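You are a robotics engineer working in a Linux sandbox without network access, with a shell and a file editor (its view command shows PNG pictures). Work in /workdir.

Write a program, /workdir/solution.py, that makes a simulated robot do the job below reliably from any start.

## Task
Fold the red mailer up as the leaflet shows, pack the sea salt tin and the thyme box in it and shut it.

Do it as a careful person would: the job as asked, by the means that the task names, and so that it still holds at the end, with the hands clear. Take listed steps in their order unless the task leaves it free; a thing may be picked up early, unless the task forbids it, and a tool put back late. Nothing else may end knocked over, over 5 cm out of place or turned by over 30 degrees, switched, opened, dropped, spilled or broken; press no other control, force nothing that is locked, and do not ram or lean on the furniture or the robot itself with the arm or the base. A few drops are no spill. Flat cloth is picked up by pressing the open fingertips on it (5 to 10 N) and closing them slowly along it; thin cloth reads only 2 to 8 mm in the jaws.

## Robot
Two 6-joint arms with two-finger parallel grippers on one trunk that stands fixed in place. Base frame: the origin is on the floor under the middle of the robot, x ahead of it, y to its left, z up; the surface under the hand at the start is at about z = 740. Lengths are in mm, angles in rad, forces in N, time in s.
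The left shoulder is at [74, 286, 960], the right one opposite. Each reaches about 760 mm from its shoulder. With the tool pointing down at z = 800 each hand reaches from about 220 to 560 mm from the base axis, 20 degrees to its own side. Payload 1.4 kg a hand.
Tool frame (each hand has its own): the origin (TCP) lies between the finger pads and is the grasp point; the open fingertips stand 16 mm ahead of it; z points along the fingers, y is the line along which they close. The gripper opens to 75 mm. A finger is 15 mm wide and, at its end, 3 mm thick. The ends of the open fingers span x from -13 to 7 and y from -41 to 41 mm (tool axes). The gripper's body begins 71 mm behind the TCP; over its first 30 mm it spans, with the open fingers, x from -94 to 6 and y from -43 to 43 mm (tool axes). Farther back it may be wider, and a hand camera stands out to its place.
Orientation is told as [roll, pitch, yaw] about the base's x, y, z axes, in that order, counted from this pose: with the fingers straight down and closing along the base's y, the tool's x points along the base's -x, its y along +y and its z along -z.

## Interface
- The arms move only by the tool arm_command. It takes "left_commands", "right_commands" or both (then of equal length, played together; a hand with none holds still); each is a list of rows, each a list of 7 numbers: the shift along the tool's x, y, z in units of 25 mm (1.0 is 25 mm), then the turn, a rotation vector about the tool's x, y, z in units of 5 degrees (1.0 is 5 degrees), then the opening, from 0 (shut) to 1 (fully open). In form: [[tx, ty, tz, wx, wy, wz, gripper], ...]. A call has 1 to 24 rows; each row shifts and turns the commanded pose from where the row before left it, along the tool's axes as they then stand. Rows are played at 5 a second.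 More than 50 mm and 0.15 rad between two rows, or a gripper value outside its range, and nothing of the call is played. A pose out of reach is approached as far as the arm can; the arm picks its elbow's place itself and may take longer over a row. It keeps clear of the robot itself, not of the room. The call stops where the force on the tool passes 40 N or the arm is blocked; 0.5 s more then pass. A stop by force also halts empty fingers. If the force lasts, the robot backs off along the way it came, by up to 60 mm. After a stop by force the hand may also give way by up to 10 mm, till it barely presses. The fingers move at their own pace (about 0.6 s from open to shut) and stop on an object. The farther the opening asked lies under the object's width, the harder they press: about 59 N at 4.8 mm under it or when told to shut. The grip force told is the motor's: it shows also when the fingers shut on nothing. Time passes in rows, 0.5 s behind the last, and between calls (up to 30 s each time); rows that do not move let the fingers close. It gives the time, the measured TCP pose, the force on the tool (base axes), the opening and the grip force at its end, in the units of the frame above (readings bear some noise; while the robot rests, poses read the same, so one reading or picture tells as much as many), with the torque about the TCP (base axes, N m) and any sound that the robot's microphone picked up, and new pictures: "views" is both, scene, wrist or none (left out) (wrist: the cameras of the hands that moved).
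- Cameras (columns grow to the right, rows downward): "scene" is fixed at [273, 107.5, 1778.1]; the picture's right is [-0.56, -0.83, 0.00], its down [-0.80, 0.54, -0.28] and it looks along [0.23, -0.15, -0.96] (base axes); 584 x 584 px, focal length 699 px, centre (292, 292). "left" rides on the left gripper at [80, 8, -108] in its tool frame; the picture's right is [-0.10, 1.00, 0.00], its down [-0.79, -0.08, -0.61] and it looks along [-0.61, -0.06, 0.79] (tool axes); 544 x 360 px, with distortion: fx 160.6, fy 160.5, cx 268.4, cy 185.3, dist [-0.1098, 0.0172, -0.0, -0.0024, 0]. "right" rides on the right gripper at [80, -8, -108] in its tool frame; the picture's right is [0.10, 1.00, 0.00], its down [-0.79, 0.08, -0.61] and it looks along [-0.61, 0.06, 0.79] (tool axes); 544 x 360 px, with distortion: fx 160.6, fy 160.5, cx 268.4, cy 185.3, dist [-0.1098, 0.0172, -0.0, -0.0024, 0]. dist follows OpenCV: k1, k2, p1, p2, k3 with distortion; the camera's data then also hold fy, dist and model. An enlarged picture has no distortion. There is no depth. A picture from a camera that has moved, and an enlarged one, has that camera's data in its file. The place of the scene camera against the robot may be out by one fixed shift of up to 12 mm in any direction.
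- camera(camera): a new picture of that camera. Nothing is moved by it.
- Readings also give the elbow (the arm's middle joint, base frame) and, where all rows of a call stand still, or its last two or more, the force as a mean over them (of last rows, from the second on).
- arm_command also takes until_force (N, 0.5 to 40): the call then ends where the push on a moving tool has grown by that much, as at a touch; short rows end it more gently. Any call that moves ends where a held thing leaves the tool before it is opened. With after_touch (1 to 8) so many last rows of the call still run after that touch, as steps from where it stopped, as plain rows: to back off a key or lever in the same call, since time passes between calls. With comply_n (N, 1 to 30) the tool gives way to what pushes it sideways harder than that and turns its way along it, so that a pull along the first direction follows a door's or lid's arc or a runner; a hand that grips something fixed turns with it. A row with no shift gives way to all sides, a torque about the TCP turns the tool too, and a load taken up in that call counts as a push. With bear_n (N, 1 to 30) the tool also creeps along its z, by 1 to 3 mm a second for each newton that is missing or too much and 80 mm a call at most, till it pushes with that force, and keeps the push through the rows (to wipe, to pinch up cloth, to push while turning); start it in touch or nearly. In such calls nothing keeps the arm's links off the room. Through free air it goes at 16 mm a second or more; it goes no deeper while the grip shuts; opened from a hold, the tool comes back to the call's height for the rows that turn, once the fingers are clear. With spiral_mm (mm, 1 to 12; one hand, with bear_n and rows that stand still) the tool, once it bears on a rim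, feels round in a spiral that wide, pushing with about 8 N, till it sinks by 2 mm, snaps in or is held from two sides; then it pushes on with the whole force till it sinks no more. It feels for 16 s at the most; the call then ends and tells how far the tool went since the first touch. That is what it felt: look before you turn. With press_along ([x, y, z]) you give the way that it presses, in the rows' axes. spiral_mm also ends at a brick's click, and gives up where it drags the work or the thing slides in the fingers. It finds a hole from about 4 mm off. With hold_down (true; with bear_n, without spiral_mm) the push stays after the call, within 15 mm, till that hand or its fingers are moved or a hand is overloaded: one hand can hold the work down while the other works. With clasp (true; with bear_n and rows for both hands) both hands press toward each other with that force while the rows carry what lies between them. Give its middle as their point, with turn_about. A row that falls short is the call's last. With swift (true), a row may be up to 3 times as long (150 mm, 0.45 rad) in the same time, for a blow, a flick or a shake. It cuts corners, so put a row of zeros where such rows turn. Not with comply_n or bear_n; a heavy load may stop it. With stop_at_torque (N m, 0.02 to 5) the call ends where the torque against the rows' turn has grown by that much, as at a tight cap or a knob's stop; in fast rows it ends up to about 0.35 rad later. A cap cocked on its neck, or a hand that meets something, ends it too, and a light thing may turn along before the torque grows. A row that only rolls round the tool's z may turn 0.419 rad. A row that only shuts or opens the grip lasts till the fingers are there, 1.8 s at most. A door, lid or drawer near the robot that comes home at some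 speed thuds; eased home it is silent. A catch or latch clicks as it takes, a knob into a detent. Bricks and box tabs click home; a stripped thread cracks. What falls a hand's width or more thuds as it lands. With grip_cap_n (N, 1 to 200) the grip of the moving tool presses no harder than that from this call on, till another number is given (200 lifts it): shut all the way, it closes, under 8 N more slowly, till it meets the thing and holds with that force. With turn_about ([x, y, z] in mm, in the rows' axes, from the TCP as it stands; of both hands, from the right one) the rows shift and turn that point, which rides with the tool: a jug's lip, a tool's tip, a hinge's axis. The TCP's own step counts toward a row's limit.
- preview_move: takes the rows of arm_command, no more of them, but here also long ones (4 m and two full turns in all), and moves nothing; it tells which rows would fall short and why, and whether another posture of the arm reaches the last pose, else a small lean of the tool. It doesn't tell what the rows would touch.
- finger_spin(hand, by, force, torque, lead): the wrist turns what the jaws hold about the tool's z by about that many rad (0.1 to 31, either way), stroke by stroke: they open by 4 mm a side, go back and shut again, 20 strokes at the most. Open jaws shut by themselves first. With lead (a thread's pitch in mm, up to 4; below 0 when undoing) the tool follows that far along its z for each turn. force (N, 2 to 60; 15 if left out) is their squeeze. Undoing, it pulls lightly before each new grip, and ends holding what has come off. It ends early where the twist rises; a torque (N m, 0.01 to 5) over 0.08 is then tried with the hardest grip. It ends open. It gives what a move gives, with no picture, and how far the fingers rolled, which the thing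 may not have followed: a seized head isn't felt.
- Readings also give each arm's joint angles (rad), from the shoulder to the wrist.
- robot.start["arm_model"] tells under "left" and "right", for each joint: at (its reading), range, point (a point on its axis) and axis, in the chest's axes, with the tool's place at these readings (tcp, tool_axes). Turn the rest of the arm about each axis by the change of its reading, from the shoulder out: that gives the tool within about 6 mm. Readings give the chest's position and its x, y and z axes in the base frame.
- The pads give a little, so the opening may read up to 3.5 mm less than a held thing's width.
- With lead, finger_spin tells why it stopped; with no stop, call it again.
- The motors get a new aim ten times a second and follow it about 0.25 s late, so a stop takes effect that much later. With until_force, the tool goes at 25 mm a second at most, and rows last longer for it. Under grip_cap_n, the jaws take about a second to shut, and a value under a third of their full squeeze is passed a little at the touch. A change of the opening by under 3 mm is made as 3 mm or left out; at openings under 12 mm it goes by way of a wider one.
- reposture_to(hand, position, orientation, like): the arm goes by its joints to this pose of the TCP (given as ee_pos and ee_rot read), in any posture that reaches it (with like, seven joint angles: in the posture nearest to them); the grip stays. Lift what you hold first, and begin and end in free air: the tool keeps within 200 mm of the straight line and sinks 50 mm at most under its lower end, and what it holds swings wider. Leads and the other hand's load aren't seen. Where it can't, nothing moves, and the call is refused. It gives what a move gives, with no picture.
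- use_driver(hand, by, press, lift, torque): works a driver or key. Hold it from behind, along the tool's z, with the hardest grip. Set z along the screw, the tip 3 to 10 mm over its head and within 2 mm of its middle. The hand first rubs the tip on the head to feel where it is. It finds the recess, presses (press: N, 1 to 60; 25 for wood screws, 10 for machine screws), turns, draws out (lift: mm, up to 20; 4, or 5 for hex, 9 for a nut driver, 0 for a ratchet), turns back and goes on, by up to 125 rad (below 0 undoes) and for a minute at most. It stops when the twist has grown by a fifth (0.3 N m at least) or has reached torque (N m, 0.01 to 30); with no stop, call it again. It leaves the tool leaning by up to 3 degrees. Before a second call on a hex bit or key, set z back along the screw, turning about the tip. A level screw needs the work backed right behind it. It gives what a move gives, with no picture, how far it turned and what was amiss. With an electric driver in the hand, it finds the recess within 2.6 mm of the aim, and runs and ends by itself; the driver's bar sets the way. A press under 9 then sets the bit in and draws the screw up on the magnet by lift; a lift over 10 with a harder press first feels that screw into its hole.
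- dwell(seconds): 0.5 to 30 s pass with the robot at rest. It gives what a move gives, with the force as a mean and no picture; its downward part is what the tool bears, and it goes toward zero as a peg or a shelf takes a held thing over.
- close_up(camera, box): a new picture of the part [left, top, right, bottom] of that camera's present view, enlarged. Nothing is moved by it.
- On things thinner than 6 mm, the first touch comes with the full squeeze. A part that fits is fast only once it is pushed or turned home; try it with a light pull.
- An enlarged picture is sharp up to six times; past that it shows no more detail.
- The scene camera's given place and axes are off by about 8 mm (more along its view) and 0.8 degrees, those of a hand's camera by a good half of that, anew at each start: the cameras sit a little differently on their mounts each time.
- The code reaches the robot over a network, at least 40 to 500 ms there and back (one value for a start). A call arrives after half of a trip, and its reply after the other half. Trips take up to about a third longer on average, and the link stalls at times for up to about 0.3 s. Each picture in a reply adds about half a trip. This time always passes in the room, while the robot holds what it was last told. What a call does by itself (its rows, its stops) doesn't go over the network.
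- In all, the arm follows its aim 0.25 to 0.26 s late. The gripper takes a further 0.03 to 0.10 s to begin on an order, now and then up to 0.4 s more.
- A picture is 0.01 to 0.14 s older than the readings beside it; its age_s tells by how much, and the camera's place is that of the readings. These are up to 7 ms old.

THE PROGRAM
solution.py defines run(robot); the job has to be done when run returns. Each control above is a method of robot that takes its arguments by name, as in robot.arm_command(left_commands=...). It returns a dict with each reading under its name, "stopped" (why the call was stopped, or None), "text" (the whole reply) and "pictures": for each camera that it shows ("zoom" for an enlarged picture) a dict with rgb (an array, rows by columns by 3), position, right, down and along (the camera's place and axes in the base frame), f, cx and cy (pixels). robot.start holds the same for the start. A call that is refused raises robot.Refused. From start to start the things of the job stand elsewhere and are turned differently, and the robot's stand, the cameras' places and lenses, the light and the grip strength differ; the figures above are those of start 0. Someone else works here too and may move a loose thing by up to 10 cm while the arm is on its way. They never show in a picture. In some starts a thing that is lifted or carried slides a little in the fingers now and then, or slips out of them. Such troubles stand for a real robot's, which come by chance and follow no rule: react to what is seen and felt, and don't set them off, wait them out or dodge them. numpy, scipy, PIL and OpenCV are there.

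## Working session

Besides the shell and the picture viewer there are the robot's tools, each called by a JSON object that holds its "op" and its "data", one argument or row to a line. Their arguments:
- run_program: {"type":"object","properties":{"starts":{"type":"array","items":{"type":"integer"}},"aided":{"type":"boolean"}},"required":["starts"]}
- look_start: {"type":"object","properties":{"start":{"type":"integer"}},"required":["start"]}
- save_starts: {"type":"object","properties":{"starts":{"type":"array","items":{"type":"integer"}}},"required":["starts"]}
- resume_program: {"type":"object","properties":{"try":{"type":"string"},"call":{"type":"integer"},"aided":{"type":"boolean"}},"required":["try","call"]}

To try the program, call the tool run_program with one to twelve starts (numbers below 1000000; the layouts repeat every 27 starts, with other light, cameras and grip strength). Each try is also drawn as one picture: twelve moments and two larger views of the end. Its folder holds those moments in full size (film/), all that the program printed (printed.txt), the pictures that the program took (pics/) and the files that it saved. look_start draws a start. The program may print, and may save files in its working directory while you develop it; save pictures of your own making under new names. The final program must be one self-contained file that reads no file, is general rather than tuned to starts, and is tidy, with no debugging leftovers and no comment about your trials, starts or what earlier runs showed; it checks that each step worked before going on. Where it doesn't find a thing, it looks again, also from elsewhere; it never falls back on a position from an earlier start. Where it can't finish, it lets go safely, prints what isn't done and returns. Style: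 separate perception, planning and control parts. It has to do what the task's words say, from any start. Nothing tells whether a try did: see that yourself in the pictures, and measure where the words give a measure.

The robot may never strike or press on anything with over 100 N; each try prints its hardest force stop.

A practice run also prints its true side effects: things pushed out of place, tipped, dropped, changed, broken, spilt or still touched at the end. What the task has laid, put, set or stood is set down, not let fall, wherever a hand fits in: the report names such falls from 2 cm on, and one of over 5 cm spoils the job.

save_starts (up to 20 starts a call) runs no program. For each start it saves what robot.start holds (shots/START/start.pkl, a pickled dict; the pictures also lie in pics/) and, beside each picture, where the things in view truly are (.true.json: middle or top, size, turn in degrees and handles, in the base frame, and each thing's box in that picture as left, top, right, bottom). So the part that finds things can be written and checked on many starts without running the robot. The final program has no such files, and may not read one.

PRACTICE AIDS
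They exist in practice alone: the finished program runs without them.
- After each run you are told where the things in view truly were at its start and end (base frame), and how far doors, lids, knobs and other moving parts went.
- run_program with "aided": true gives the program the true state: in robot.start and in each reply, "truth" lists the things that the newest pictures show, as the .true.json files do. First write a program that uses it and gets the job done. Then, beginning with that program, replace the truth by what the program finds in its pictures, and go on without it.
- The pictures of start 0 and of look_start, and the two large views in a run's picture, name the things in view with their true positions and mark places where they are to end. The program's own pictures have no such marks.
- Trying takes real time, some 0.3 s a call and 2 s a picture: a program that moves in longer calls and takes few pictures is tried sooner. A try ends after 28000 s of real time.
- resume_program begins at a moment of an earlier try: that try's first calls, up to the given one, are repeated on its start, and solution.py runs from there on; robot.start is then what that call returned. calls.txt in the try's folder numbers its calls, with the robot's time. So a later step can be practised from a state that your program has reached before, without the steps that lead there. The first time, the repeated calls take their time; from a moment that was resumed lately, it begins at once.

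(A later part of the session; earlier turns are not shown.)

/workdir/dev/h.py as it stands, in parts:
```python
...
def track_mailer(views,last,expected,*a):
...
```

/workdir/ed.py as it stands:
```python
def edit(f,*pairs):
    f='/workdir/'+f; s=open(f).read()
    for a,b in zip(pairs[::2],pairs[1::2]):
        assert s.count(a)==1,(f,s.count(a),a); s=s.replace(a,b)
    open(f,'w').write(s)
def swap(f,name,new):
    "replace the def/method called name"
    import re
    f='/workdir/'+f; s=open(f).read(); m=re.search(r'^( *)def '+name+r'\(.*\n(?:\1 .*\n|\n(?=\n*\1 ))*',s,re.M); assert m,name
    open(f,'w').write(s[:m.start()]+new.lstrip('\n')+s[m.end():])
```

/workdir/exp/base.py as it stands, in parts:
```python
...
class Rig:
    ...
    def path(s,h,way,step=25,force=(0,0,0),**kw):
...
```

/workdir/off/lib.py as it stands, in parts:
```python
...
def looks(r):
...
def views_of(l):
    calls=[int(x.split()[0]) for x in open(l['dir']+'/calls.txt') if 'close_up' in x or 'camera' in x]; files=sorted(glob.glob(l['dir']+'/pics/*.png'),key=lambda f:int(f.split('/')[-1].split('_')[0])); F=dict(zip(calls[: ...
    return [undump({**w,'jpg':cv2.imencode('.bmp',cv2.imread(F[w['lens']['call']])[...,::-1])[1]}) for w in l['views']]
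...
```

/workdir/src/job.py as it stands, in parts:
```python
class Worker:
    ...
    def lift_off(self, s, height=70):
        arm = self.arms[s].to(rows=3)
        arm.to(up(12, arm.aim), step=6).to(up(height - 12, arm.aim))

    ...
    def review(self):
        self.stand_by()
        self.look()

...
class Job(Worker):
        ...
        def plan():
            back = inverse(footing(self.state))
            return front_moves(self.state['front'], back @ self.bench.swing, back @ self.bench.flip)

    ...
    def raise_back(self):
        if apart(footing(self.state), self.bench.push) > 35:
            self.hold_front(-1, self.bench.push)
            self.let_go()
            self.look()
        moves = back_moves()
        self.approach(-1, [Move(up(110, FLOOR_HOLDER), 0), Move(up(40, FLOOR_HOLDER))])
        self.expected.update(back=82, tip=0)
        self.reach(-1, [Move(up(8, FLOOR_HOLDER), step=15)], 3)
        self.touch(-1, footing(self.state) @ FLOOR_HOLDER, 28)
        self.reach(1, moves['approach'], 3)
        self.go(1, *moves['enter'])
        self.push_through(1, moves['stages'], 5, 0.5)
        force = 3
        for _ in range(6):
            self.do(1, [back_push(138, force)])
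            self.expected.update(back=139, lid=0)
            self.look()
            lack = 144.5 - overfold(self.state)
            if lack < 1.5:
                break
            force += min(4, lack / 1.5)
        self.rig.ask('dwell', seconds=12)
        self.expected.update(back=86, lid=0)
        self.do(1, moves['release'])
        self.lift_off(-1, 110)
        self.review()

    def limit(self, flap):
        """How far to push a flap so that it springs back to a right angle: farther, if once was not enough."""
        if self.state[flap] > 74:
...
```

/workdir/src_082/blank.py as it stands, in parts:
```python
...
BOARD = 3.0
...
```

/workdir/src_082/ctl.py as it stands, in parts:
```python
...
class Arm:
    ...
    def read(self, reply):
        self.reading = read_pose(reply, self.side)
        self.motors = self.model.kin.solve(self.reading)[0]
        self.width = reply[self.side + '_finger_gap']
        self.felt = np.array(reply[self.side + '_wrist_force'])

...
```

```bash
cd /workdir && cat > off/tips.py <<'E'
exec(open('/workdir/off/lib.py').read())
import collections
by=collections.defaultdict(list)
for d in sorted(glob.glob('/workdir/runs/08[2]*')+glob.glob('/workdir/runs/071*')):
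    try: L=[l for l in looks(os.path.basename(d)) if l.get('truth') and 'last' in l]
    except Exception as e: continue
    for l in L:
        T=l['truth']; key=(l['where'].split(':')[0],'front' in l['more'][0], T.get('back',l['last']['back'])>60)
        by[key].append((T['tip'],l['got']['tip'] if l['got'] else np.nan))
for k,v in by.items():
    v=np.array(v); print(k,len(v),'true max %.0f'%v[:,0].max(),'fit',np.nanmin(v[:,1]).round(1),np.nanmax(v[:,1]).round(1),'lost',np.isnan(v[:,1]).sum())
E
python3 off/tips.py
```

```text
('bring_blank', False, False) 105 true max 18 fit -0.5 18.6 lost 0
('flip', False, False) 143 true max 16 fit -0.2 16.5 lost 0
('raise_front', False, False) 38 true max 18 fit -0.2 19.0 lost 0
('raise_back', False, False) 19 true max 21 fit 11.9 20.9 lost 0
('raise_back', False, True) 104 true max 0 fit -0.4 0.8 lost 0
('hold_front', False, True) 21 true max 0 fit -0.3 13.0 lost 1
('hold_front', True, True) 143 true max 1 fit -0.8 17.7 lost 0
('fold_ear', True, True) 72 true max 1 fit -0.6 16.6 lost 0
('lift_side', True, True) 39 true max 0 fit -0.6 18.7 lost 2
('roll_side', True, True) 36 true max 0 fit -0.2 0.3 lost 0
('complete', True, True) 8 true max 0 fit -0.2 0.1 lost 0
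('peek', True, True) 42 true max 0 fit -0.3 0.4 lost 0
('carry_in', True, True) 72 true max 0 fit -0.3 0.5 lost 0
('pack', True, True) 36 true max 0 fit -0.3 0.2 lost 0
('hold_tuck', True, True) 36 true max 0 fit -0.6 0.4 lost 0
('fold_tuck', True, True) 18 true max 0 fit -0.3 0.1 lost 0
('fold_wing', True, True) 73 true max 0 fit -0.6 0.0 lost 0
('shut', True, True) 75 true max 0 fit -0.9 0.1 lost 0
('steer_tuck', True, True) 18 true max 0 fit -0.6 0.1 lost 0
('complete', False, False) 9 true max 0 fit -0.0 0.2 lost 0
('complete', False, True) 7 true max 0 fit 0.1 11.5 lost 1
('hold_front', False, False) 9 true max 0 fit -0.0 0.3 lost 0
('hold_front', True, False) 9 true max 0 fit -0.1 0.4 lost 0
('break_back', False, False) 9 true max 25 fit 22.7 25.2 lost 0
```

```bash
cd /workdir && python3 - <<'E'
exec(open('ed.py').read())
edit('src/job.py', """        self.lift_off(-1, 110)
        self.review()
""", """        self.lift_off(-1, 110)
        self.review()
        if self.state['back'] > 70:
            self.locked['tip'] = 0
""")
E
cat > off/tl.py <<'E'
exec(open('/workdir/off/lib.py').read())
for d in sorted(glob.glob('/workdir/runs/08[2]*')+glob.glob('/workdir/runs/071*')):
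    try: L=[l for l in looks(os.path.basename(d)) if l.get('truth') and 'last' in l]
    except Exception as e: continue
    for l in L:
        T=l['truth']
        if T.get('back',0)>60 and (not l['got'] or abs(l['got']['tip'])>2):
            V=views_of(l); m=list(l['more']); m[0]={**m[0],'tip':0}
            g=track_mailer(V,l['last'],l['expected'],*m)
            print(os.path.basename(d),l['n'],l['where'],'was',l['got'] and round(l['got']['tip']), 'now', g and {str(k):(round(g[k]),round(T.get(k,-99))) for k in ['x','y','back',*l['expected']]})
E
python3 off/tl.py
```

```text
082_start30 261 fold_ear:8 was 17 now {'x': (399, 400), 'y': (0, -1), 'back': (78, 78), "('back_ear', 1)": (91, 89)}
082_start30 280 fold_ear:8 was 16 now {'x': (400, 400), 'y': (-1, -2), 'back': (78, 78), "('front_ear', 1)": (95, 95)}
082_start30 291 lift_side:9 was 17 now {'x': (400, 400), 'y': (-1, -2), 'back': (78, 78), "('outer', 1)": (47, 47)}
082_start30 301 lift_side:9 was None now {'x': (400, 400), 'y': (-1, -2), 'back': (78, 78), "('outer', 1)": (49, 50)}
082_start30 304 lift_side:9 was None now {'x': (400, 400), 'y': (-1, -2), 'back': (77, 78), "('outer', 1)": (50, -99)}
082_start30 312 complete:10 was None now {'x': (400, 400), 'y': (-1, -2), 'back': (78, 78), "('outer', 1)": (49, 49)}
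082_start30 321 hold_front:7 was None now {'x': (400, 400), 'y': (-1, -2), 'back': (78, 78)}
082_start30 324 hold_front:7 was 13 now {'x': (400, 400), 'y': (-1, -2), 'back': (78, 78)}
082_start30 334 hold_front:13 was 18 now None
082_start30 344 lift_side:9 was 19 now {'x': (398, 398), 'y': (3, 2), 'back': (78, 78), "('outer', 1)": (50, 51)}
```

```bash
cd /workdir && grep -n -B12 -A6 "STOP" runs/082_start30/log.txt | cut -c1-220 | head -40; echo; grep -E "LOOK|STEP" runs/082_start46/log.txt | tail -32 | cut -c1-170
```

```text
32-[46 84]    pick:20 r m1,0,0 g75 F-1,0,3
33-[47 85]    pick:21 r m1,1,1 g75 F-2,0,3
34-[48 89]    pick:23 r m0,1,0 g47 F-2,1,5
35-[49 90]    pick:26 r m2,-2,-1 g47 F0,-1,-5
36-[50 92]    put_aside:2 r m0,-1,0 g47 F3,-8,2
37-[51 96]    put_aside:2 r m-7,0,3 g75 F0,-2,-4
38-[52 96] ITEM put_aside:2 thy 523,-273,-87 0.81 d[ 0.5 -5.   0. ][0. 0. 0.] e[ 1.9 -0.7  0. ] tilt0 uv[310.6 259.6   9. ]
39-[53 99]     r m0,3,0 g47 F6,-8,-1
40-[53 99] STEP 3 break the creases
41-[54 103]    bring_blank:9 l m3,1,1 g0 F-1,1,3 r m0,0,0 g0 F2,1,3
42-[55 104]    bring_blank:9 l m0,0,-1 g0 F0,1,4
43-[58 104] LOOK bring_blank:10 s186/188 l176/183 r121/123 @395,113,-112 t-0 e-0.3,0.1,0.0 T0
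44:[59 104]    slide:9 STOP stopped in row 20 (left hand): the force on the tool passed its limit at 40 N (the readings are from
45-[59 104] ## 3!bring_blank:stopped in row 20 (left hand): force at 40 N (the readings a
46-[60 128]    withdraw:10 l m1,4,3 g20 F1,0,-3
47-[61 130]    withdraw:13 l m-4,0,-4 g0 F9,-8,-2
48-[62 134]    withdraw:10 r m-5,4,1 g20 F-1,0,-3
49-[63 136]    withdraw:13 r m-1,2,-3 g0 F4,-8,-1
50-[64 137]    complete:10 l m-3,-1,-3 g0 F7,-6,-1 r m-2,1,-2 g0 F3,-7,0

[378 708] STEP 17 pack the sea salt tin
[385 728] LOOK hold_front:7 s117/132 l203/231 r153/161 @399,-59,-89 t-0 e-0.2,0.3,-0.8 T0 Lt=94(93) Li=86(86) Lfe=90(90)
[394 739] LOOK hold_front:13 s135/154 l206/249 r122/126 @422,-1,-90 t-1 e0.5,0.6,-0.5 T1
[415 769] LOOK carry_in:4 s219/235 l227/251 r204/231 @422,1,-90 t0 e-0.7,1.6,-0.6 T0
[422 775] LOOK carry_in:4 s159/175 l208/222 r162/188 @421,1,-90 t0 e-0.8,1.0,-0.6 T0
[431 787] LOOK peek:3 s223/236 l86/124 r205/231 @421,0,-90 t-0 e-0.2,1.1,-0.5 T0
[436 792] LOOK pack:16 s226/240 l195/221 r192/219 @421,0,-90 t0 e-0.4,1.3,-0.5 T0
[436 792] STEP 18 pack the thyme box
[447 808] LOOK complete:10 s219/235 l192/219 r192/220 @421,0,-90 t0 e-0.3,1.3,-0.6 T0
[451 813] LOOK peek:3 s115/125 l205/231 r112/126 @422,-1,-90 t-0 e0.5,2.0,-0.5 T0
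[472 836] LOOK carry_in:4 s147/159 l204/231 r229/254 @421,-0,-90 t0 e0.4,1.1,-0.5 T0
[477 840] LOOK carry_in:4 s159/173 l155/188 r224/235 @421,-0,-90 t0 e0.3,0.8,-0.5 T0
[488 854] LOOK peek:3 s115/127 l206/231 r85/120 @422,0,-90 t-0 e-0.3,1.2,0.0 T0
[493 858] LOOK pack:16 s243/260 l194/221 r190/219 @422,1,-90 t0 e-1.1,1.3,0.0 T0
[493 858] STEP 19 fold the tuck
[498 865] LOOK hold_front:7 s249/274 l153/160 r204/231 @422,1,-90 t0 e-0.7,1.2,0.1 T0
[510 878] LOOK hold_front:13 s237/251 l129/137 r196/218 @420,-1,-89 t0 e-1.1,0.9,-0.7 T0
[515 885] LOOK hold_tuck:5 s90/93 l135/144 r72/92 @420,-2,-89 t-0 e0.3,1.2,-0.6 T0
[525 916] LOOK fold_tuck:10 s188/205 l189/218 r165/207 @420,-2,-89 t0 e-0.4,0.8,0.2 T0 ld=-6(-8) tk=72(72)
[525 916] STEP 20 fold the wings
[540 950] LOOK fold_wing:15 s174/189 l200/230 r172/204 @419,-2,-90 t-0 e-0.4,1.3,0.0 T0 Lw=90(90)
[540 950] STEP 21 fold the wings
[545 962] LOOK fold_wing:4 s282/298 l177/204 r162/183 @420,-1,-90 t0 e-0.8,1.1,-0.3 T0 ld=-13(-14) tk=67(67)
[553 972] LOOK hold_tuck:5 s315/342 l192/213 r155/178 @420,-2,-90 t-0 e-0.3,0.8,-0.2 T0
[559 981] LOOK fold_wing:9 s280/305 l160/172 r193/220 @422,-1,-90 t-0 e-1.5,1.5,-0.4 T0 ld=-6(-7) tk=73(72)
[572 1012] LOOK fold_wing:15 s315/340 l166/179 r209/238 @421,-1,-90 t-0 e-1.6,1.3,-0.3 T0 Rw=94(94)
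[572 1012] STEP 22 shut the lid
[578 1025] LOOK shut:1 s328/354 l172/196 r173/196 @422,-1,-90 t-0 e-0.4,1.7,-0.2 T0 ld=-13(-14) tk=68(67)
[585 1032] LOOK shut:1 s259/277 l237/261 r157/182 @422,-1,-90 t-0 e-0.3,2.2,-0.3 T0
[592 1045] LOOK shut:5 s53/71 l200/206 r89/97 @404,-1,-96 t-0 e0.1,1.3,0.0 T0 ld=5(3)
[608 1068] LOOK steer_tuck:8 s115/120 l174/180 r107/119 @401,-3,-98 t-0 e-1.2,0.6,0.1 T0 ld=77(76) tk=101(101) Lw=102(90)
[616 1098] LOOK shut:18 s201/250 l211/246 r247/274 @396,-9,-99 t-0 e-0.4,0.5,-0.1 T0 ld=90(92) tk=97(88) Lw=102(90)
```

```bash
cd /workdir && sed -n 56,62p runs/082_start30/calls.txt | cut -c1-400; ls runs/082_start30/pics | head -60 | tr '\n' ' '; grep -n "bench\|gauge" runs/082_start30/log.txt; sed -n 50,60p runs/082_start30/log.txt | cut -c1-200; ./lg.py 082_start46 585 610 | cut -c1-150
```

```text
56 104.3 s close_up
57 104.6 s close_up
58 104.9 s close_up
59 110.4 s arm_command
60 128.2 s arm_command
61 130.4 s arm_command
62 133.9 s arm_command
000_left.json 000_left.png 000_right.json 000_right.png 000_scene.json 000_scene.png 002_scene.json 002_scene.png 003_left.json 003_left.png 004_right.json 004_right.png 007_left.json 007_left.png 009_left.json 009_left.png 012_left.json 012_left.png 014_left.json 014_left.png 017_left.json 017_left.png 019_left.json 019_left.png 022_left.json 022_left.png 024_left.json 024_left.png 027_left.json 027_left.png 030_right.json 030_right.png 032_right.json 032_right.png 035_right.json 035_right.png 037_right.json 037_right.png 040_right.json 040_right.png 042_right.json 042_right.png 045_right.json 045_right.png 047_right.json 047_right.png 050_right.json 050_right.png 051_scene.json 051_scene.png 052_zoom.json 052_zoom.png 054_zoom.json 054_zoom.png 057_zoom.json 057_zoom.png 066_zoom.json 066_zoom.png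 071_zoom.json 071_zoom.png 24:[41 67] gauge [-0.6 -3.6] -0.6390240282721749
27:[43 67] bench 252.0 [390.   0.]
[64 137]    complete:10 l m-3,-1,-3 g0 F7,-6,-1 r m-2,1,-2 g0 F3,-7,0
[67 137] LOOK complete:10 s242/243 l263/268 r215/218 @396,55,-114 t-0 e0.2,0.1,-0.3 T0
[67 137] ## 3#2
[68 143]    bring_blank:9 l m2,-1,-1 g0 F-1,0,3 r m0,1,-2 g0 F0,0,3
[69 144]    bring_blank:9 l m-1,0,-1 g0 F1,-1,3 r m1,1,-2 g0 F-5,3,-3
[70 145]    bring_blank:9 r m1,0,-1 g0 F-6,3,-3
[71 146]    bring_blank:9 l m-1,-1,-2 g0 F-1,2,2
[72 147]    bring_blank:9 l m-1,-3,-2 g0 F0,-1,2
[75 147] LOOK bring_blank:10 s180/182 l176/183 r129/132 @396,55,-114 t-0 e0.1,0.3,-0.3 T0
[76 152]    slide:9 l m4,2,2 g0 F-6,-9,16 r m7,4,2 g0 F-7,2,10
[77 157]    bring_blank:15 l m-5,2,-3 g0 F7,-9,-2 r m0,0,0 g0 F3,-8,0
585 L shut:1 s93 l90 r86 @422,-1,-90 e0,2,0
592 L shut:5 s74 l97 r91 @404,-1,-96 e0,1,0 ld=5(3)
608 L steer_tuck:8 s95 l96 r89 @401,-3,-98 e-1,1,0 ld=77(76) tk=101 Lw=102(90)
```

```bash
cd /workdir && sed -n 1,250p src/plan.py
```

```text
# ---------------------------------------------------------------- planning
# Hand poses are given in the mailer's frame for the right hand (s = 1) and mirrored for the left (s = -1).

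Move = collections.namedtuple('Move', 'goal gap force at step rows', defaults=(None, None, (0, 0, 0), TIP, 30, 1))

SURVEYS = [(430, -60, 200, 20, 0, -90), (400, 60, 180, 10, -10, -20), (330, 130, 170, 10, -25, -90),
           (230, -30, 170, 5, 0, -90)]
WATCH = (230, 30, 130, 25, 0, -90)
PEEK = (125, -15, 100, 15, 0, -150)
CALIBRATION = [(20, 40, 70, 10, -20, 35), (110, -50, 110, 10, 20, 15), (20, 60, 120, -20, -35, -60),
               (0, 40, 70, -20, -20, -145), (100, -30, 80, 45, 25, -165), (100, -40, 120, 35, -30, -130),
               (-20, 70, 70, 45, -30, -130), WATCH]
DRAG_SPOTS = np.array([(u, v, BOARD) for u in range(-130, 131, 20) for v in (-30, 0, 30)]
                      + [(u, v, BOARD) for u in (-195, -175, 175, 195) for v in (-25, 0, 25)]
                      + [(u, v, BOARD) for u in range(-60, 61, 20) for v in (-85, -65, 70, 95, 130, 160, 190)])

# panel: (hand, where one finger presses, way to the edge, side of the camera, lean, distance to the edge)
FLIPS = {('inner', 1): (1, (152, 0), X, -Y, 8, 61), 'front': (1, (40, -47), -Y, X, 15, 60),
         ('inner', -1): (-1, (-152, 0), -X, -Y, 12, 61)}

# By the back wall's angle: where the fingertip pushes (u, distance from the crease), its bearing and its slope.
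BACK_HAND = {20: (102, 120, 15, 25), 35: (94, 120, 20, 20), 50: (88, 118, 32, 18), 70: (84, 112, 45, 20),
             90: (55, 85, 56, 30), 110: (5, 56, 58, 42), 125: (-10, 54, 58, 53), 145: (-10, 54, 58, 62)}

# By a flap's angle: the outward lean, backward lean and heading of the hand that pushes it.
EAR_HAND = {'back_ear': {-20: (38, 5, -110), 10: (31, 1, -139), 30: (28, -8, -163), 50: (18, -46, -138),
                         72: (21, -44, -133), 100: (25, -46, -112), 135: (8, -46, -90)},
            'front_ear': {0: (34, -14, 18), 70: (44, -2, 8), 140: (37, 3, -13)}}
WING_HAND = {0: (51, 2, -92), 70: (52, -14, -95), 140: (42, -44, -104), 170: (35, -50, -106)}
OVERFOLDS = {'back_ear': 154, 'front_ear': 149, 'wing': 156}


def tilted(s, u, v, w, out, back, heading, at=TIP):
    """The hand with its point at (u, v, w), leaning outward and toward the lid, its camera on the heading's side."""
    rot = rotvec(np.radians([-back, s * out, 0])) @ turn(Z, 270 + s * (heading - 90)) @ TOOL_DOWN
    return pose(rot, [s * u, v, w] - rot @ at)


def pointing(point, z, x, at=TIP):
    """The hand with its point at a place, its fingers along z and its camera toward x."""
    z = unit(z)
    y = unit(np.cross(z, x))
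    rot = np.stack([np.cross(y, z), y, z], 1)
    return pose(rot, point - rot @ at)


def slanted(point, bearing, slope, camera=1):
    """The hand reaching a point from a bearing and at a slope, with its camera to one side."""
    body = turn(Z, bearing) @ turn(Y, -slope) @ X
    return pointing(point, -body, camera * turn(Z, bearing - 90) @ X)


def up(height, tool):
    return shift(height * Z) @ tool


def back_off(distance, tool):
    return tool @ shift(-distance * Z)


def blend(a, b, share, at=TIP):
    """A pose between two others; the point at goes straight."""
    rot = a[:3, :3] @ rotvec(rotlog(a[:3, :3].T @ b[:3, :3]) * share)
    return pose(rot, apply(a, at) * (1 - share) + apply(b, at) * share - rot @ at)


def mix(a, b, share):
    return blend(a, b, np.clip(share, 0, 1), np.zeros(3))


def lookup(x, table):
    """The row of a table {x: row} at any x."""
    return [np.interp(x, list(table), column) for column in zip(*table.values())]


def in_thirds(rows):
    return [lookup(k / 3, dict(enumerate(rows))) for k in range(3 * len(rows) - 2)]


def spot_of(where):
    return {'x': where[0, 3], 'y': where[1, 3], 'yaw': np.degrees(np.arctan2(where[1, 0], where[0, 0]))}


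def apart(a, b):
    """How far two places on the counter differ, a degree counting as two millimetres."""
    change = spot_of(inverse(a) @ b)
    return np.linalg.norm([change['x'], change['y'], 2 * change['yaw']])


def crease_moment(length, angle):
    """What it takes (N mm) to hold a crease at an angle."""
    return 0.9 * length * np.clip(angle / 40, 0, 1)


class Bench:
    """Where on the counter each stage of the work is done."""

    def __init__(self, edge, taken):
        self.edge, self.taken = edge, taken
        room = room_from(taken) - room_from(~taken)
        far = np.vstack([outline for where in self.flat_places(0, 0) for outline in self.flat_outlines(where)])
        points = np.vstack([far[far[:, 0] > 200], [(10, 300, 0), (10, -300, 0)]])
        needs = np.r_[[6] * (len(points) - 2), 75, 75]

        def cost(spot):
            lack = np.maximum(0, needs - room[cell_of(points + (*spot, 0))])
            return lack[:-2].max() ** 2 + (lack[-2:] ** 2).sum() + 0.1 * ((spot[0] - 390) ** 2 + spot[1] ** 2)

        nearest = max(edge + 74, 350)
        x, y = min(itertools.product(np.arange(nearest, max(nearest, 390) + 1, 4), range(-80, 81, 5)), key=cost)
        self.flip, _, self.swing, self.push = self.flat_places(x, y)
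        self.fold, self.pack = place(max(400, edge + 68), y, -90), place(max(420, edge + 72), 0, -90)

    @staticmethod
    def flat_places(x, y):
        return place(x, y, -113), place(x - 12, y, -97), place(min(x - 30, 365), y, -72), place(x - 15, y + 10, -126)

    @staticmethod
    def flat_outlines(where):
        return footprint({**FLAT, **spot_of(where)})

    def next_stroke(self, now):
        """Where one drag should take the flat blank. It makes large turns about its middle, clear of the leaflet."""
        yaw, left = spot_of(now)['yaw'], spot_of(inverse(now) @ self.flip)['yaw']
        if abs(left) < 62:
            return self.flip
        middle = self.flip[:3, 3] + 20 * X
        if np.linalg.norm(apply(now, 45 * Y) - middle) < 45:
            yaw += left / np.ceil(abs(left) / 58)
        return place(*middle[:2], yaw) @ shift(-45 * Y)

    def needed(self, now):
        """The cells that the blank and the hands will pass over."""
        way = [now]
        while way[-1] is not self.flip:
            way.append(self.next_stroke(way[-1]))
        way += [self.swing, self.push]
        hulls = [np.vstack(self.flat_outlines(mix(a, b, k / 4))) for a, b in zip(way, way[1:]) for k in range(1, 5)]
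        zones = [(self.fold, (-290, -110), (290, 60)), (self.fold, (-130, 0), (130, 300)),
                 (self.push, (90, 130), (200, 220)), (self.flip, (-90, -165), (60, 0))]
        hulls += [apply(where, corners((*low, 0), (*high, 0))) for where, low, high in zones]
        return np.any([cover(hull) for hull in hulls], 0)

    def parking(self, model, now, needed):
        """A place for an item out of the way and within reach, lying along the way to the arm."""
        room = room_from(needed | self.taken | (MAP[..., 0] < self.edge))
        reach = MAP[..., :2] - model.kin.base[:2]
        distance = np.linalg.norm(reach, axis=2)
        merit = (np.minimum(room, 68) - 0.02 * np.linalg.norm(MAP - now[:3, 3], axis=2)
                 - np.abs(distance - distance.clip(290, 560)) - np.maximum(0, np.abs(reach[..., 1]) - 170))
        best = np.unravel_index(merit.argmax(), merit.shape)
        return place(*MAP[best][:2], np.degrees(np.arctan2(*reach[best][::-1])) - 90)


def item_corners(item, where):
    return apply(where, corners((-item.width / 2, -item.length / 2, 0), (item.width / 2, item.length / 2, 0)))


ITEM_GRASP = tilted(1, 0, -9, 5, 0, -30, -90)


def easier_end(model, where, state):
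    """The item's frame, turned so that the hand reaches its grasp best, clear of the mailer, and with what ease."""
    raised = np.array([point[:2] for point in np.vstack(footprint(state)) if point[2] > COUNTER + 30] + [(0, 0)])

    def ease(option):
        bulk = apply(option @ ITEM_GRASP, [(100, 0, -110), (0, 0, -85), (-80, 0, -60)])
        clearance = np.linalg.norm(bulk[:, None, :2] - raised, axis=2).min()
        return min(clearance / 100 - 0.45, *(model.ease(up(height, option @ ITEM_GRASP)) for height in (0, 70)))

    return max(((option, ease(option)) for option in (where, where @ pose(turn(Z, 180)))), key=lambda pair: pair[1])


def way_into_reach(model, where, state, taken):
    """The shortest clear shift that brings an item to where the arm grasps it at ease."""
    room = room_from(taken | cover(np.vstack(footprint(state))))

    def merit(way):
        passed = room[cell_of(where[:3, 3] + np.outer([0.4, 0.7, 1], way))]
        return (min(0.4, easier_end(model, shift(way) @ where, state)[1]) + np.minimum(passed, 60).mean() / 60
                - np.linalg.norm(way) / 2000)

    return max(([x, y, 0] for x in range(-180, 91, 30) for y in range(-120, 121, 40)), key=merit)


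def pull_path(model, where, way):
    """Poses in which a fingertip on top of an item slides it along a way."""
    def hand(point):
        back = (model.kin.base - point)[:2]
        return slanted(point, np.degrees(np.arctan2(*back[::-1])),
                       np.interp(np.linalg.norm(back), [220, 450, 740], [105, 80, 25]), -np.sign(model.kin.base[1]))

    return [hand(where[:3, 3] + ITEM_HEIGHT * Z + step) for step in np.linspace((0, 0, 0), way, 7)]


def drag_paths(state, goal):
    """For each hand, the poses in which its fingertip takes a flat part of the blank along to the goal."""
    poses = panel_poses(state)
    raised = [panel[3].astype(np.float32) for name, panel in PANELS.items() if poses[name][2, 2] < 0.998]
    spots = [spot for spot in DRAG_SPOTS if all(cv2.pointPolygonTest(r, tuple(spot[:2]), True) < -12 for r in raised)]
    ways = np.array([apply(mix(footing(state), goal, k / 6), spots) for k in range(7)])
    cost = {s: (np.linalg.norm(ways[..., :2] - (395, -s * 150), axis=2) ** 4).mean(0) for s in (-1, 1)}
    between = (ways[:, :, None, 1] - ways[:, None, :, 1]).min(0)
    total = cost[-1][:, None] + cost[1] + 1e7 * np.maximum(0, 190 - between) ** 2
    return {s: [pointing(point, (max(0, point[0] - 430) / 300, s * max(0.3, 0.5 + s * point[1] / 400), -1),
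                         (-1, -0.4 * s, 0)) for point in ways[:, spot]]
            for s, spot in zip((-1, 1), np.unravel_index(total.argmin(), total.shape))}


def flip_moves(name):
    """One finger holds the blank down; the other squeezes a flap's edge, and swings up till the crease yields."""
    _, spot, out, camera, lean, length = FLIPS[name]
    z = turn(np.cross(Z, camera), lean) @ -Z
    finger, wide, middle = -np.sign(np.cross(z, camera) @ out), length + 12, np.array([6, 0, 16])

    def pressing(gap):
        return middle + finger * (gap / 2 + 1.5) * Y

    def hand(angle, gap, height=0):
        point = np.array([*spot, BOARD + height])
        return about(point, turn(np.cross(out, Z), angle)) @ pointing(point, z, camera, pressing(gap))

    at = pressing(length + 6)
    return {'approach': [Move(hand(-2, wide, 60), wide, at=middle), Move(hand(-2, wide, 8), at=middle, step=12)],
            'press': [Move(hand(-2, wide), at=middle, step=3), Move(force=-15 * Z, at=middle, rows=3)],
            'squeeze': [Move(gap=length - 11, force=-15 * Z, at=middle, rows=0),
                        Move(hand(-2, length + 6), force=-25 * Z, at=at, rows=5)],
            'swing': [Move(hand(45, length + 6), force=-25 * Z, at=at)],
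            'release': [Move(at=at, rows=2), Move(hand(42, wide, 8), wide, at=at, rows=3), Move(hand(10, wide, 60))]}


def front_moves(angle, swing, rest):
    """The left hand forks the front wall's raised edge, and folds it over while it turns the blank into reach."""
    pitch, gap = 52, 32
    depth = np.clip((60 * sincos(angle)[0] - 6) / sincos(pitch)[0], 6, 22)

    def hand(fold, where=np.eye(4)):
        grasp = pointing((-32, depth - 112.5, BOARD / 2), (*sincos(28), 0), -X)
        return where @ panel_poses({'front': fold})['front'] @ grasp

    tips = apply(hand(pitch), corners((-4, -gap / 2 - 2.5, 16), (6, gap / 2 + 2.5, 16)))
    lowest = tips[tips[:, 2].argmin()]
    fork = shift((0, -108.5 - lowest[1], 2 - lowest[2])) @ hand(pitch)
    return {'approach': [Move(up(30, back_off(60, fork)), gap), Move(back_off(25, fork), step=15)],
            'fork': [Move(fork, step=6)],
            'grasp': [Move(gap=0, rows=0), Move(hand(pitch), force=-2 * Z, rows=4)],
            'fold': [Move(up(1, hand(min(fold, 151), mix(np.eye(4), swing, (fold - 50) / 80))), force=-fold / 40 * Z)
                     for fold in range(60, 161, 10)],
```

```bash
cd /workdir && cat off/pc.py | head -30; python3 off/pc.py 082_start30 500 3 51 54 57 66 71 2>&1 | tail -3; ls runs/082_start30/film; sed -n 60,66p runs/082_start30/log.txt | cut -c1-150
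```

```text
"pc.py run size cols call..."
import sys; exec(open('/workdir/off/lib.py').read())
d=rundir(sys.argv[1]); calls=[int(x.split()[0]) for x in open(d+'/calls.txt') if 'close_up' in x or 'camera' in x]; files=sorted(glob.glob(d+'/pics/*.png'),key=lambda f:int(f.split('/')[-1].split('_')[0])); F=dict(zip(calls[::-1],files[::-1]))
ims=[]
for c in sys.argv[4:]:
    im=cv2.imread(F[int(c)]); cv2.putText(im,c,(3,30),0,1,(0,255,255),2); ims.append(im)
sheet(ims,int(sys.argv[3]),int(sys.argv[2]))
    im=cv2.imread(F[int(c)]); cv2.putText(im,c,(3,30),0,1,(0,255,255),2); ims.append(im)
                  ~^^^^^^^^
KeyError: 51
00_0s.png
01_36s.png
02_82s.png
03_136s.png
04_214s.png
05_313s.png
06_486s.png
07_642s.png
08_804s.png
09_942s.png
10_1166s.png
11_1307s.png
[77 157]    bring_blank:15 l m-5,2,-3 g0 F7,-9,-2 r m0,0,0 g0 F3,-8,0
[80 157] LOOK bring_blank:15 s267/268 l265/270 r216/220 @392,2,-113 t-0 e0.4,-0.5,0.2 T0
[81 162]    flip:3 r m1,1,-1 g73 F1,2,4
[84 162] LOOK flip:3 s239/241 l259/263 r125/130 @392,2,-113 t0 e0.3,-0.6,0.2 T0
[85 165]    flip:4 r m1,1,-1 g73 F0,1,4
[86 166]    flip:4 r m1,0,-2 g73 F-6,4,-3
[87 167]    flip:4 r m2,-1,-2 g73 F-6,2,-4
```

```bash
cd /workdir && python3 off/pc.py 082_start30 450 3 41 56 57 65 66 67 2>&1 | tail -3
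```

```text
(no output)
```

View /workdir/pics/m.png

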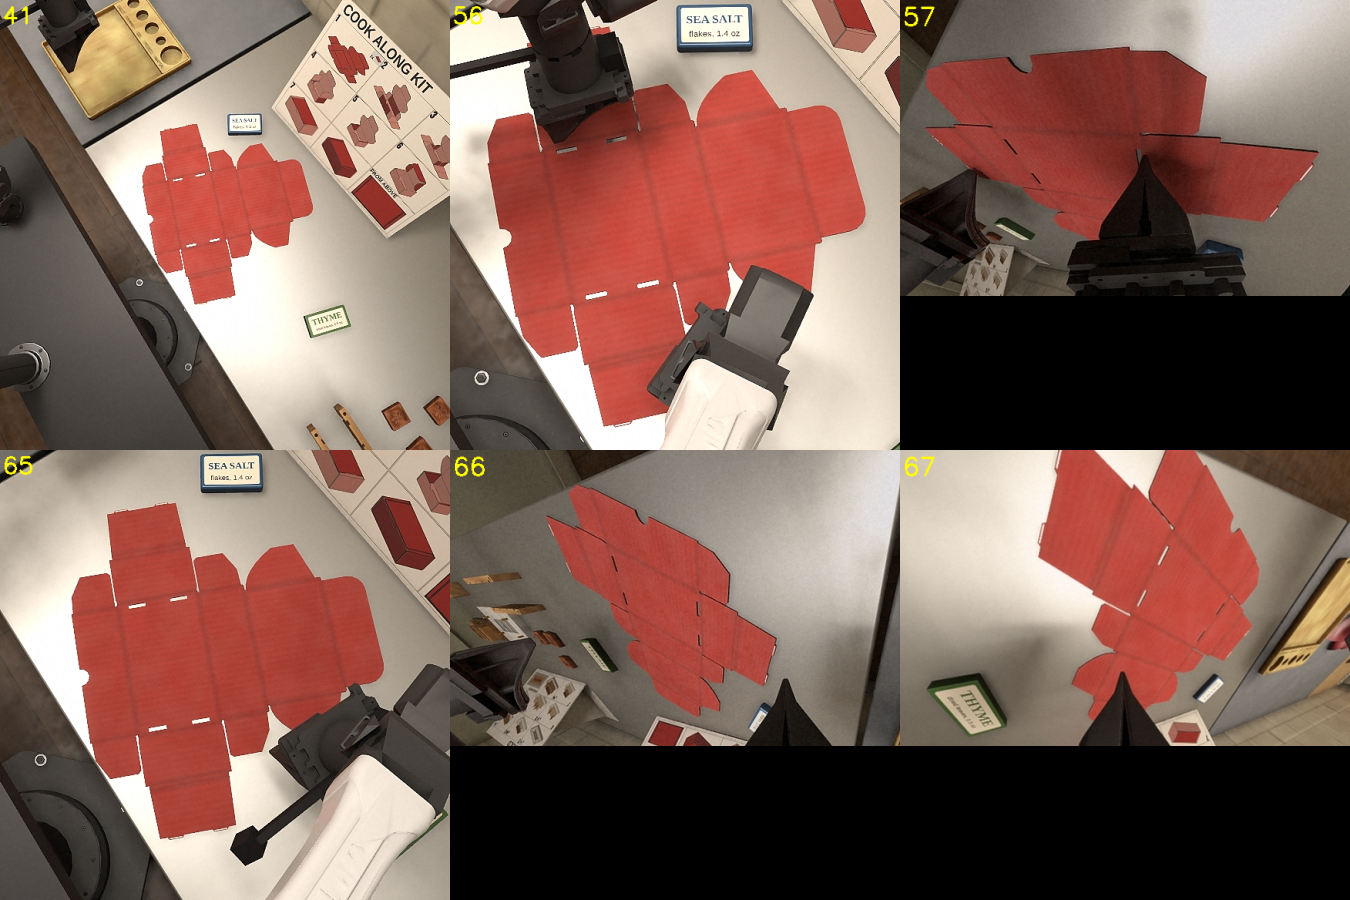

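```bash
cd /workdir && python3 - <<'E'
exec(open('ed.py').read())
edit('src/plan.py', """DRAG_SPOTS = np.array([(u, v, BOARD) for u in range(-130, 131, 20) for v in (-30, 0, 30)]
""", """DRAG_SPOTS = np.array([(u, 0, BOARD) for u in range(-130, 131, 20)]
                      + [(u, v, BOARD) for u in (-130, -110, -50, -20, 20, 50, 110, 130) for v in (-30, 30)]
""")
E
grep -E "^\[(58[2-9]|59[0-9]|60[0-9]|61[0-3]) " runs/082_start46/log.txt | cut -c1-150; sed -n 250,495p src/plan.py
```

```text
[582 1032]    shut:1 l m0,-2,-1 g0 F2,1,1
[585 1032] LOOK shut:1 s259/277 l237/261 r157/182 @422,-1,-90 t-0 e-0.3,2.2,-0.3 T0
[586 1034]    shut:1 l m1,-4,0 g0 F2,0,3
[587 1035]    shut:1 l m1,-1,0 g0 F0,0,4
[588 1040]    shut:4 l m-44,-36,-61 g0 F2,0,3 r m-138,52,-10 g0 F7,-11,-4
[589 1045]    shut:4 l m-44,-36,-61 g0 F1,1,2 r m2,2,0 g0 F-4,10,1
[592 1045] LOOK shut:5 s53/71 l200/206 r89/97 @404,-1,-96 t-0 e0.1,1.3,0.0 T0 ld=5(3)
[593 1050]    steer_tuck:1 r m-3,0,1 g62 F6,-6,-4
[594 1051]    steer_tuck:1 r m-1,2,-1 g62 F-1,1,3
[595 1052]    steer_tuck:1 r m2,-1,-3 g62 F2,-4,0
[596 1052]    steer_tuck:1 r m1,0,1 g62 F6,-9,-3
[597 1056]    steer_tuck:3 r m1,10,3 g62 F6,-11,1
[598 1058]    steer_tuck:4 r m0,5,2 g41 F-4,10,3
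[599 1061]    steer_tuck:6 r m1,3,3 g38 F-3,3,3
[600 1062]    steer_tuck:6 r m0,5,3 g38 F-5,5,3
[601 1063]    steer_tuck:6 r m0,4,2 g38 F-5,4,2
[602 1064]    steer_tuck:6 r m0,6,4 g38 F-1,0,5
[603 1065]    steer_tuck:6 r m-1,7,5 g38 F-2,1,4
[604 1066]    steer_tuck:6 r m-1,5,4 g38 F-1,2,2
[605 1068]    steer_tuck:7 r m5,1,-2 g70 F5,-4,3
[608 1068] LOOK steer_tuck:8 s115/120 l174/180 r107/119 @401,-3,-98 t-0 e-1.2,0.6,0.1 T0 ld=77(76) tk=101(101) Lw=102(90)
[609 1074]    shut:12 r m7,-3,-2 g69 F2,1,9
[610 1077]    shut:13 r m6,-5,-3 g70 F0,1,22
[611 1090]    shut:14
[612 1094]    shut:17 l m-2,0,1 g0 F2,-10,-1 r m-1,4,4 g69 F1,-1,-3
[613 1098]    shut:18 l m-3,-2,1 g0 F3,-9,-1 r m3,7,0 g0 F0,-8,-1
            'fold': [Move(up(1, hand(min(fold, 151), mix(np.eye(4), swing, (fold - 50) / 80))), force=-fold / 40 * Z)
                     for fold in range(60, 161, 10)],
            'return': [Move(up(1, hand(fold, mix(swing, rest, (146 - fold) / 60)))) for fold in (125, 105, 85)],
            'release': [Move(gap=30, rows=2), Move(back_off(60, hand(85, rest)))]}


BACK_HOLDER = slanted((50, 69, BOARD), 45, 52)
FLOOR_HOLDER = slanted((-80, -22, BOARD), 200, 34, -1)


def floor_swing(angle):
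    """The left hand, holding the front wall, has the floor at an angle to the back wall, which lies flat."""
    swing = turn(X, -angle)
    return Move(about(HALF_DEPTH * Y, swing) @ on_front_wall(-1, 88 - 0.8 * angle), force=swing @ Z * min(3, angle / 4),
                step=8)


def back_push(angle, extra=0):
    sine, cosine = sincos(angle)
    u, radius, bearing, slope = lookup(angle, BACK_HAND)
    point = (u, HALF_DEPTH + radius * cosine + 4 * sine, BOARD / 2 + radius * sine - 4 * cosine)
    force = np.array([0, -sine, cosine]) * (crease_moment(170, angle) / radius + extra)
    return Move(slanted(point, bearing, slope), force=force, step=10, rows=3 if extra else 1)


def overfold(state):
    """How far the back wall is pushed over. Past 135 degrees its ears bend back, which tells the angle too."""
    return (state['back'] + 135 - state['back_ear', 1] / 2.2) / 2


def back_moves():
    """The right hand gets under the raised lid and pushes the back wall over, in stages."""
    return {'approach': [Move(slanted((190, 170, 70), 20, 45), 0), Move(slanted((160, 185, 12), 15, 28))],
            'enter': [Move(slanted((112, 174, 12), 15, 28), step=12)],
            'stages': [[back_push(angle) for angle in range(end - 20, end + 1, 10)] for end in (40, 70, 100, 130)],
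            'release': [Move(back_push(angle).goal, step=10) for angle in (125, 105, 85, 65)]
            + [Move(slanted((180, 130, 100), 25, 35))]}


def on_front_wall(s, angle):
    """The grasp by which a hand moves the mailer and holds it down."""
    return panel_poses({'front': angle})['front'] @ pointing((s * 48, -96, BOARD / 2), (*sincos(-s * 44), 0), s * X)


def flap_moves(s, push, now, stages, entry):
    """A fingertip comes from the side behind a flap, pushes it round in stages, and follows it back."""
    start = push(min(-35, now - 25), 7).goal
    return {'approach': [Move(shift((s * u, v, w)) @ start, 0) for u, v, w in entry] + [Move(start, step=15)],
            'stages': [[push(angle) for angle in stage] for stage in stages],
            'release': [Move(push(angle).goal, step=12) for angle in (stages[-1][-1] - 20, 115, 90, 60)]
            + [Move(shift((s * 60, 0, 30)) @ push(60).goal)]}


def ear_moves(name, s, state, limit):
    end = 1 if name == 'back_ear' else -1

    def push(angle, wide=0):
        (sine, cosine), radius = sincos(angle), np.interp(angle, [40, 100], [31, 35]) + wide
        point = 85 + radius * cosine + 5 * sine, end * (55 - radius * sine + 5 * cosine), 16
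        way = np.array([-s * sine, -end * cosine, -0.5 * np.clip(angle / 100 - 0.4, 0, 1)])
        return Move(tilted(s, *point, *lookup(angle, EAR_HAND[name])), force=way * crease_moment(55, angle) / radius,
                    step=10)

    stages = [(-20, -5, 10, 25), (35, 45), (55, 70), (85, 100), (115, 130), np.linspace(140, limit, 2)]
    return flap_moves(s, push, state[name, s], stages, [(40, 0, 78), (40, 0, 8)])


def wing_moves(s, state, limit):
    lid = panel_poses(state)['lid'] @ inverse(panel_poses({'back': 90})['lid'])

    def push(angle, wide=0):
        (sine, cosine), radius = sincos(angle), 36 + wide
        point = apply(lid, (77 + radius * cosine + 5 * sine, HALF_DEPTH - radius * sine + 5 * cosine, 108))
        return Move(tilted(s, *point, *lookup(angle, WING_HAND)),
                    force=np.array([-s * sine, -cosine, 0]) * crease_moment(90, angle) / radius, step=10)

    stages = [range(-8, 83, 15), np.linspace(97, limit, 5), [limit]]
    return flap_moves(s, push, state['wing', s], stages, [(80, -60, 10), (50, 0, 10)])


def upright_moves(s, state):
    """A push on the lid's wing from behind stands the back wall up straight."""
    def hand(u, v, w):
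        return tilted(s, u, v, w, 50, -8, -80)

    behind = max(110, apply(panel_poses(state)['wing', s], (s * 128, 190, 0))[1] + 25)
    beside = Move(tilted(s, 190, 20, 145, 40, -15, -60), 0)
    return {'push': [beside, Move(hand(168, behind, 135)), Move(hand(106, behind, 122)),
                     Move(hand(106, 47, 128), step=10)],
            'release': [Move(hand(106, 85, 133), step=10), Move(hand(168, 95, 135)), beside]}


def side_finger(s, u, w, tilt, gap, force=(0, 0), **pace):
    """The inner fingertip at (u, w) across a side of the mailer, the hand tilted outward."""
    v, lean = lookup(u, {100: (-12, -25), 190: (-2, -12)})
    at = np.array([1, s * gap / 2, 16])
    return Move(about((s * u, 0, w), turn(Y, s * tilt)) @ tilted(s, u, v, w, 0, lean, -90, at), gap,
                (s * force[0], 0, force[1]), at, **pace)


def side_path(s, distance, rows, effort=1):
    """The fingertip stays on one point of the inner wall through rows of (outer, top, inner, tilt, gap)."""
    moves = []
    for outer, top, inner, tilt, gap in in_thirds(rows):
        wall = panel_poses({('outer', s): outer, ('top', s): top, ('inner', s): inner})['inner', s]
        u, _, w = apply(wall, (s * (156 + distance), 0, -2))
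        sine, cosine = sincos(min(175, outer + top + inner / 2))
        push = effort * (crease_moment(105, outer) / (68 + distance) + crease_moment(70, 2 * top) / (distance + 7))
        moves.append(side_finger(s, s * u, w, tilt, gap, (-push * sine, push * cosine), step=12))
    return moves


def lift_moves(s, inner):
    """A fingertip gets under a side and lifts it far enough to stay half raised. The broken crease gives first."""
    bent = np.clip(inner / SET + 15, 50, 75)
    rows = [(0, 0, 20, 56, 0), (10, 5, 0.8 * bent, 56, 0), (25, 8, bent, 56, 0), (55, 8, bent, 56, 0),
            (82, 8, bent, 50, 0)]
    return {'approach': [side_finger(s, 235, 60, 45, 0), side_finger(s, 228, 8, 56, 0)],
            'enter': [side_finger(s, 203, 8, 56, 0, step=8)],
            'raise': side_path(s, 44, rows),
            'release': side_path(s, 44, rows[:1:-1], 0) + [side_finger(s, 225, 80, 45, 0)]}


def roll_moves(s, outer, curled):
    """A fingertip rolls the inner wall over the ears, and the jaws draw its tabs down into their slots."""
    finger = functools.partial(side_finger, s)
    if curled:
        stages = [[(outer, 30, 73, 45, 40), (86, 30, 73, 32, 40)], [(86, 30, 73, 32, 40), (90, 85, 70, 25, 30)]]
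        entry = [finger(160, 110, 45, 40)]
    else:
        stages = [[(28, 0, 20, 56, 10), (60, 2, 22, 52, 40), (86, 5, 25, 35, 40)],
                  [(86, 5, 25, 35, 40), (88, 40, 40, 32, 35), (90, 95, 50, 25, 30)]]
        entry = [finger(225, 90, 45, 10), finger(205, 45, 56, 10)]
    return {'approach': entry + side_path(s, 12, stages[0][:1], 0),
            'stages': [side_path(s, 12, stage) for stage in stages],
            'above': [finger(150, 110, 0, 48), finger(58, 85, 0, 48)],
            'straddle': [finger(58, 46, 0, 48, (0, -2), rows=5), finger(56, 12, 0, 48, (1, -2), step=6)],
            'narrow': [finger(65, 13, 0, 30, rows=3)],
            'squeeze': [finger(85, 13, 0, 0, rows=3), finger(85, 13, 0, 0, rows=6)],
            'ease': [finger(85, 12, 0, 0, rows=5)],
            'draw': [finger(85, 7, 0, 0, (0, -force), rows=5) for force in (12, 18, 24)],
            'regrip': [finger(85, 12, 0, 0, rows=3), finger(80, 14, 0, 18, rows=4), finger(80, 20, 0, 18, rows=2),
                       finger(85, 20, 0, 0, rows=7)]}


def seat_moves(s, u):
    """Both fingertips press on the top of a side wall."""
    hand = tilted(s, u, -10, 65, 0, -25, -90, np.array([4, 0, 16]))
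    return {'approach': [Move(up(25, hand), 0), Move(up(7, hand), step=8)],
            'press': [Move(hand, step=3), Move(force=-24 * Z, rows=12)]}


def berth(item):
    """An item's place in the box: against the back wall, leaving a gap in front for the tuck."""
    return shift((item.side * 33, 49.5 - item.length / 2, BOARD))


def lies_inside(where, state):
    return (np.abs((inverse(footing(state)) @ where)[:2, 3]) < (70, 35)).all()


def lies_neatly(item, where, state):
    """Whether an item in the box leaves room for the other one, for the wing and for the tuck."""
    u, v, _ = (apply(inverse(footing(state)), item_corners(item, where)) * (item.side, 1, 1)).T
    return -4 < u.min() and u.max() < 73 and v.min() > -49


def stow_path(item, where, state):
    """Poses in which the open fingertips, on top of an item in the box, slide it to its berth."""
    goal = footing(state) @ shift(3 * Y) @ berth(item)
    start = min(where, where @ pose(turn(Z, 180)), key=lambda option: apart(option, goal))
    return [mix(start, goal, k / 4) @ tilted(1, 0, -12, ITEM_HEIGHT, 0, -32, -90) for k in range(5)]


def pack_moves(item, grasp):
    """The item goes in tilted, so that the outer finger clears the side wall."""
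    def hand(u, v, height):
        return pose(turn(Y, -item.side * 12), (item.side * u, v, 8 + height)) @ grasp

    v = berth(item)[1, 3] + 1.5
    return {'beside': [Move(shift((item.side * 215, -25, 10)) @ grasp), Move(hand(200, -25, 72))],
            'over': [Move(hand(34, -20, 72))],
            'align': [Move(hand(33, 2, 64), step=12)],
            'lower': [Move(hand(33, 2, 3), step=8), Move(hand(33, v, 2), rows=2)],
            'rest': [Move(hand(33, v, 0), force=-3 * Z, rows=2)],
            'release': [Move(gap=item.width - 3, force=-3 * Z, rows=0), Move(gap=item.width + 8, rows=3),
                        Move(hand(33, v, 70), step=15), Move(hand(60, -40, 85))]}


def on_tuck(s, lid, tuck, back=90):
    grasp = pointing((s * 36, 248, BOARD / 2), (*sincos(180 + s * 58), 0), s * X)
    return panel_poses({'back': back, 'lid': lid, 'tuck': tuck})['tuck'] @ grasp


def tuck_moves(s):
    """The lid is leaned back while the tuck is bent, so that the hand hardly has to turn."""
    folds = [(np.interp(tuck, [0, 40, 80, 115], [-2, -5, -20, -45]), tuck) for tuck in range(15, 116, 10)]
    return {'fold': [Move(on_tuck(s, lid, tuck), force=turn(X, lid) @ Y * min(2.6, tuck / 25)) for lid, tuck in folds],
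            'return': [Move(on_tuck(s, lid, tuck)) for lid, tuck in ((-30, 100), (-15, 85), (-5, 70))]}


WALL_HOLDER = tilted(-1, 85, -15, 65, 35, -10, -90)


def lean_moves():
    """A finger behind the upright lid leans it forward."""
    way = [(175, 90, 152, -12), (55, 103, 149, -12), (55, 45, 142, -3), (55, 4, 127, 0), (55, 48, 152, -8),
           (190, 50, 160, -10)]
    return [Move(tilted(1, u, v, w, 12, back, 0), 0, step=15) for u, v, w, back in way]


def lid_moves(state):
    """The jaws pinch lid and tuck into a V and steer the tuck in behind the front wall; one finger presses home."""
    def finger(point, tilt, gap, which, force=(0, 0, 0), **pace):
        at = np.array([4, which * (gap / 2 + 1), 16])
        return Move(about(point, turn(X, tilt)) @ tilted(1, *point, 30, 0, 0, at), gap, force, at, **pace)

    def spot(panel, v, lid, tuck=0):
        return apply(panel_poses({'back': 90, 'lid': lid, 'tuck': tuck})[panel], (0, v, -1))

    def bend(lid, tuck, tilt, gap=62, share=1, rows=1):
        point = spot('tuck', 250, lid, tuck)
        levers = np.cross(X, point - [spot('lid', 113.6, lid), spot('lid', 215.2, lid)])
        moments = crease_moment(180, 1.5 * (lid - state['lid'])), share * crease_moment(144, tuck - state['tuck'])
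        return finger(point, tilt, gap, 1, np.linalg.solve([X, *levers], [0, *moments]), step=8, rows=rows)

    def steer(lid, rows=1):
        return bend(lid, 118, max(-12, lid - 28), 39, 0.6, rows)

    def press(lid, tilt, gap, force, **pace):
        return finger(spot('lid', 181, lid), tilt, gap, -1, -force * Z, **pace)

    lid, tuck, leaning = state['lid'], state['tuck'], max(10, state['lid'] + 6)
    start, away = spot('tuck', 250, lid, tuck), turn(X, lid + tuck) @ Y
    rows = [(lid, tuck, 15), (lid + 4, 95, 5), (leaning, 118, max(-12, leaning - 28))]
    return {'approach': [finger(start + offset, 15, 62, 1) for offset in (25 * away + (130, 0, 15), 15 * away)],
            'bend': [bend(*row) for row in in_thirds(rows)],
            'pinch': [steer(leaning, 6)],
            'steer': [[steer(angle) for angle in angles] for angles in (np.linspace(leaning, 46, 7), range(50, 71, 4))],
            'change': [press(72, 24, 46, 4, rows=3), press(73, 15, 70, 4, rows=3)],
            'above': [finger((u, -5, 115), 15, 70, -1) for u in (130, 0)],
            'lower': [press(angle, 15, 70, 5) for angle in range(75, 91, 3)],
            'press': [press(90, 15, 70, 20, rows=12)]}
```

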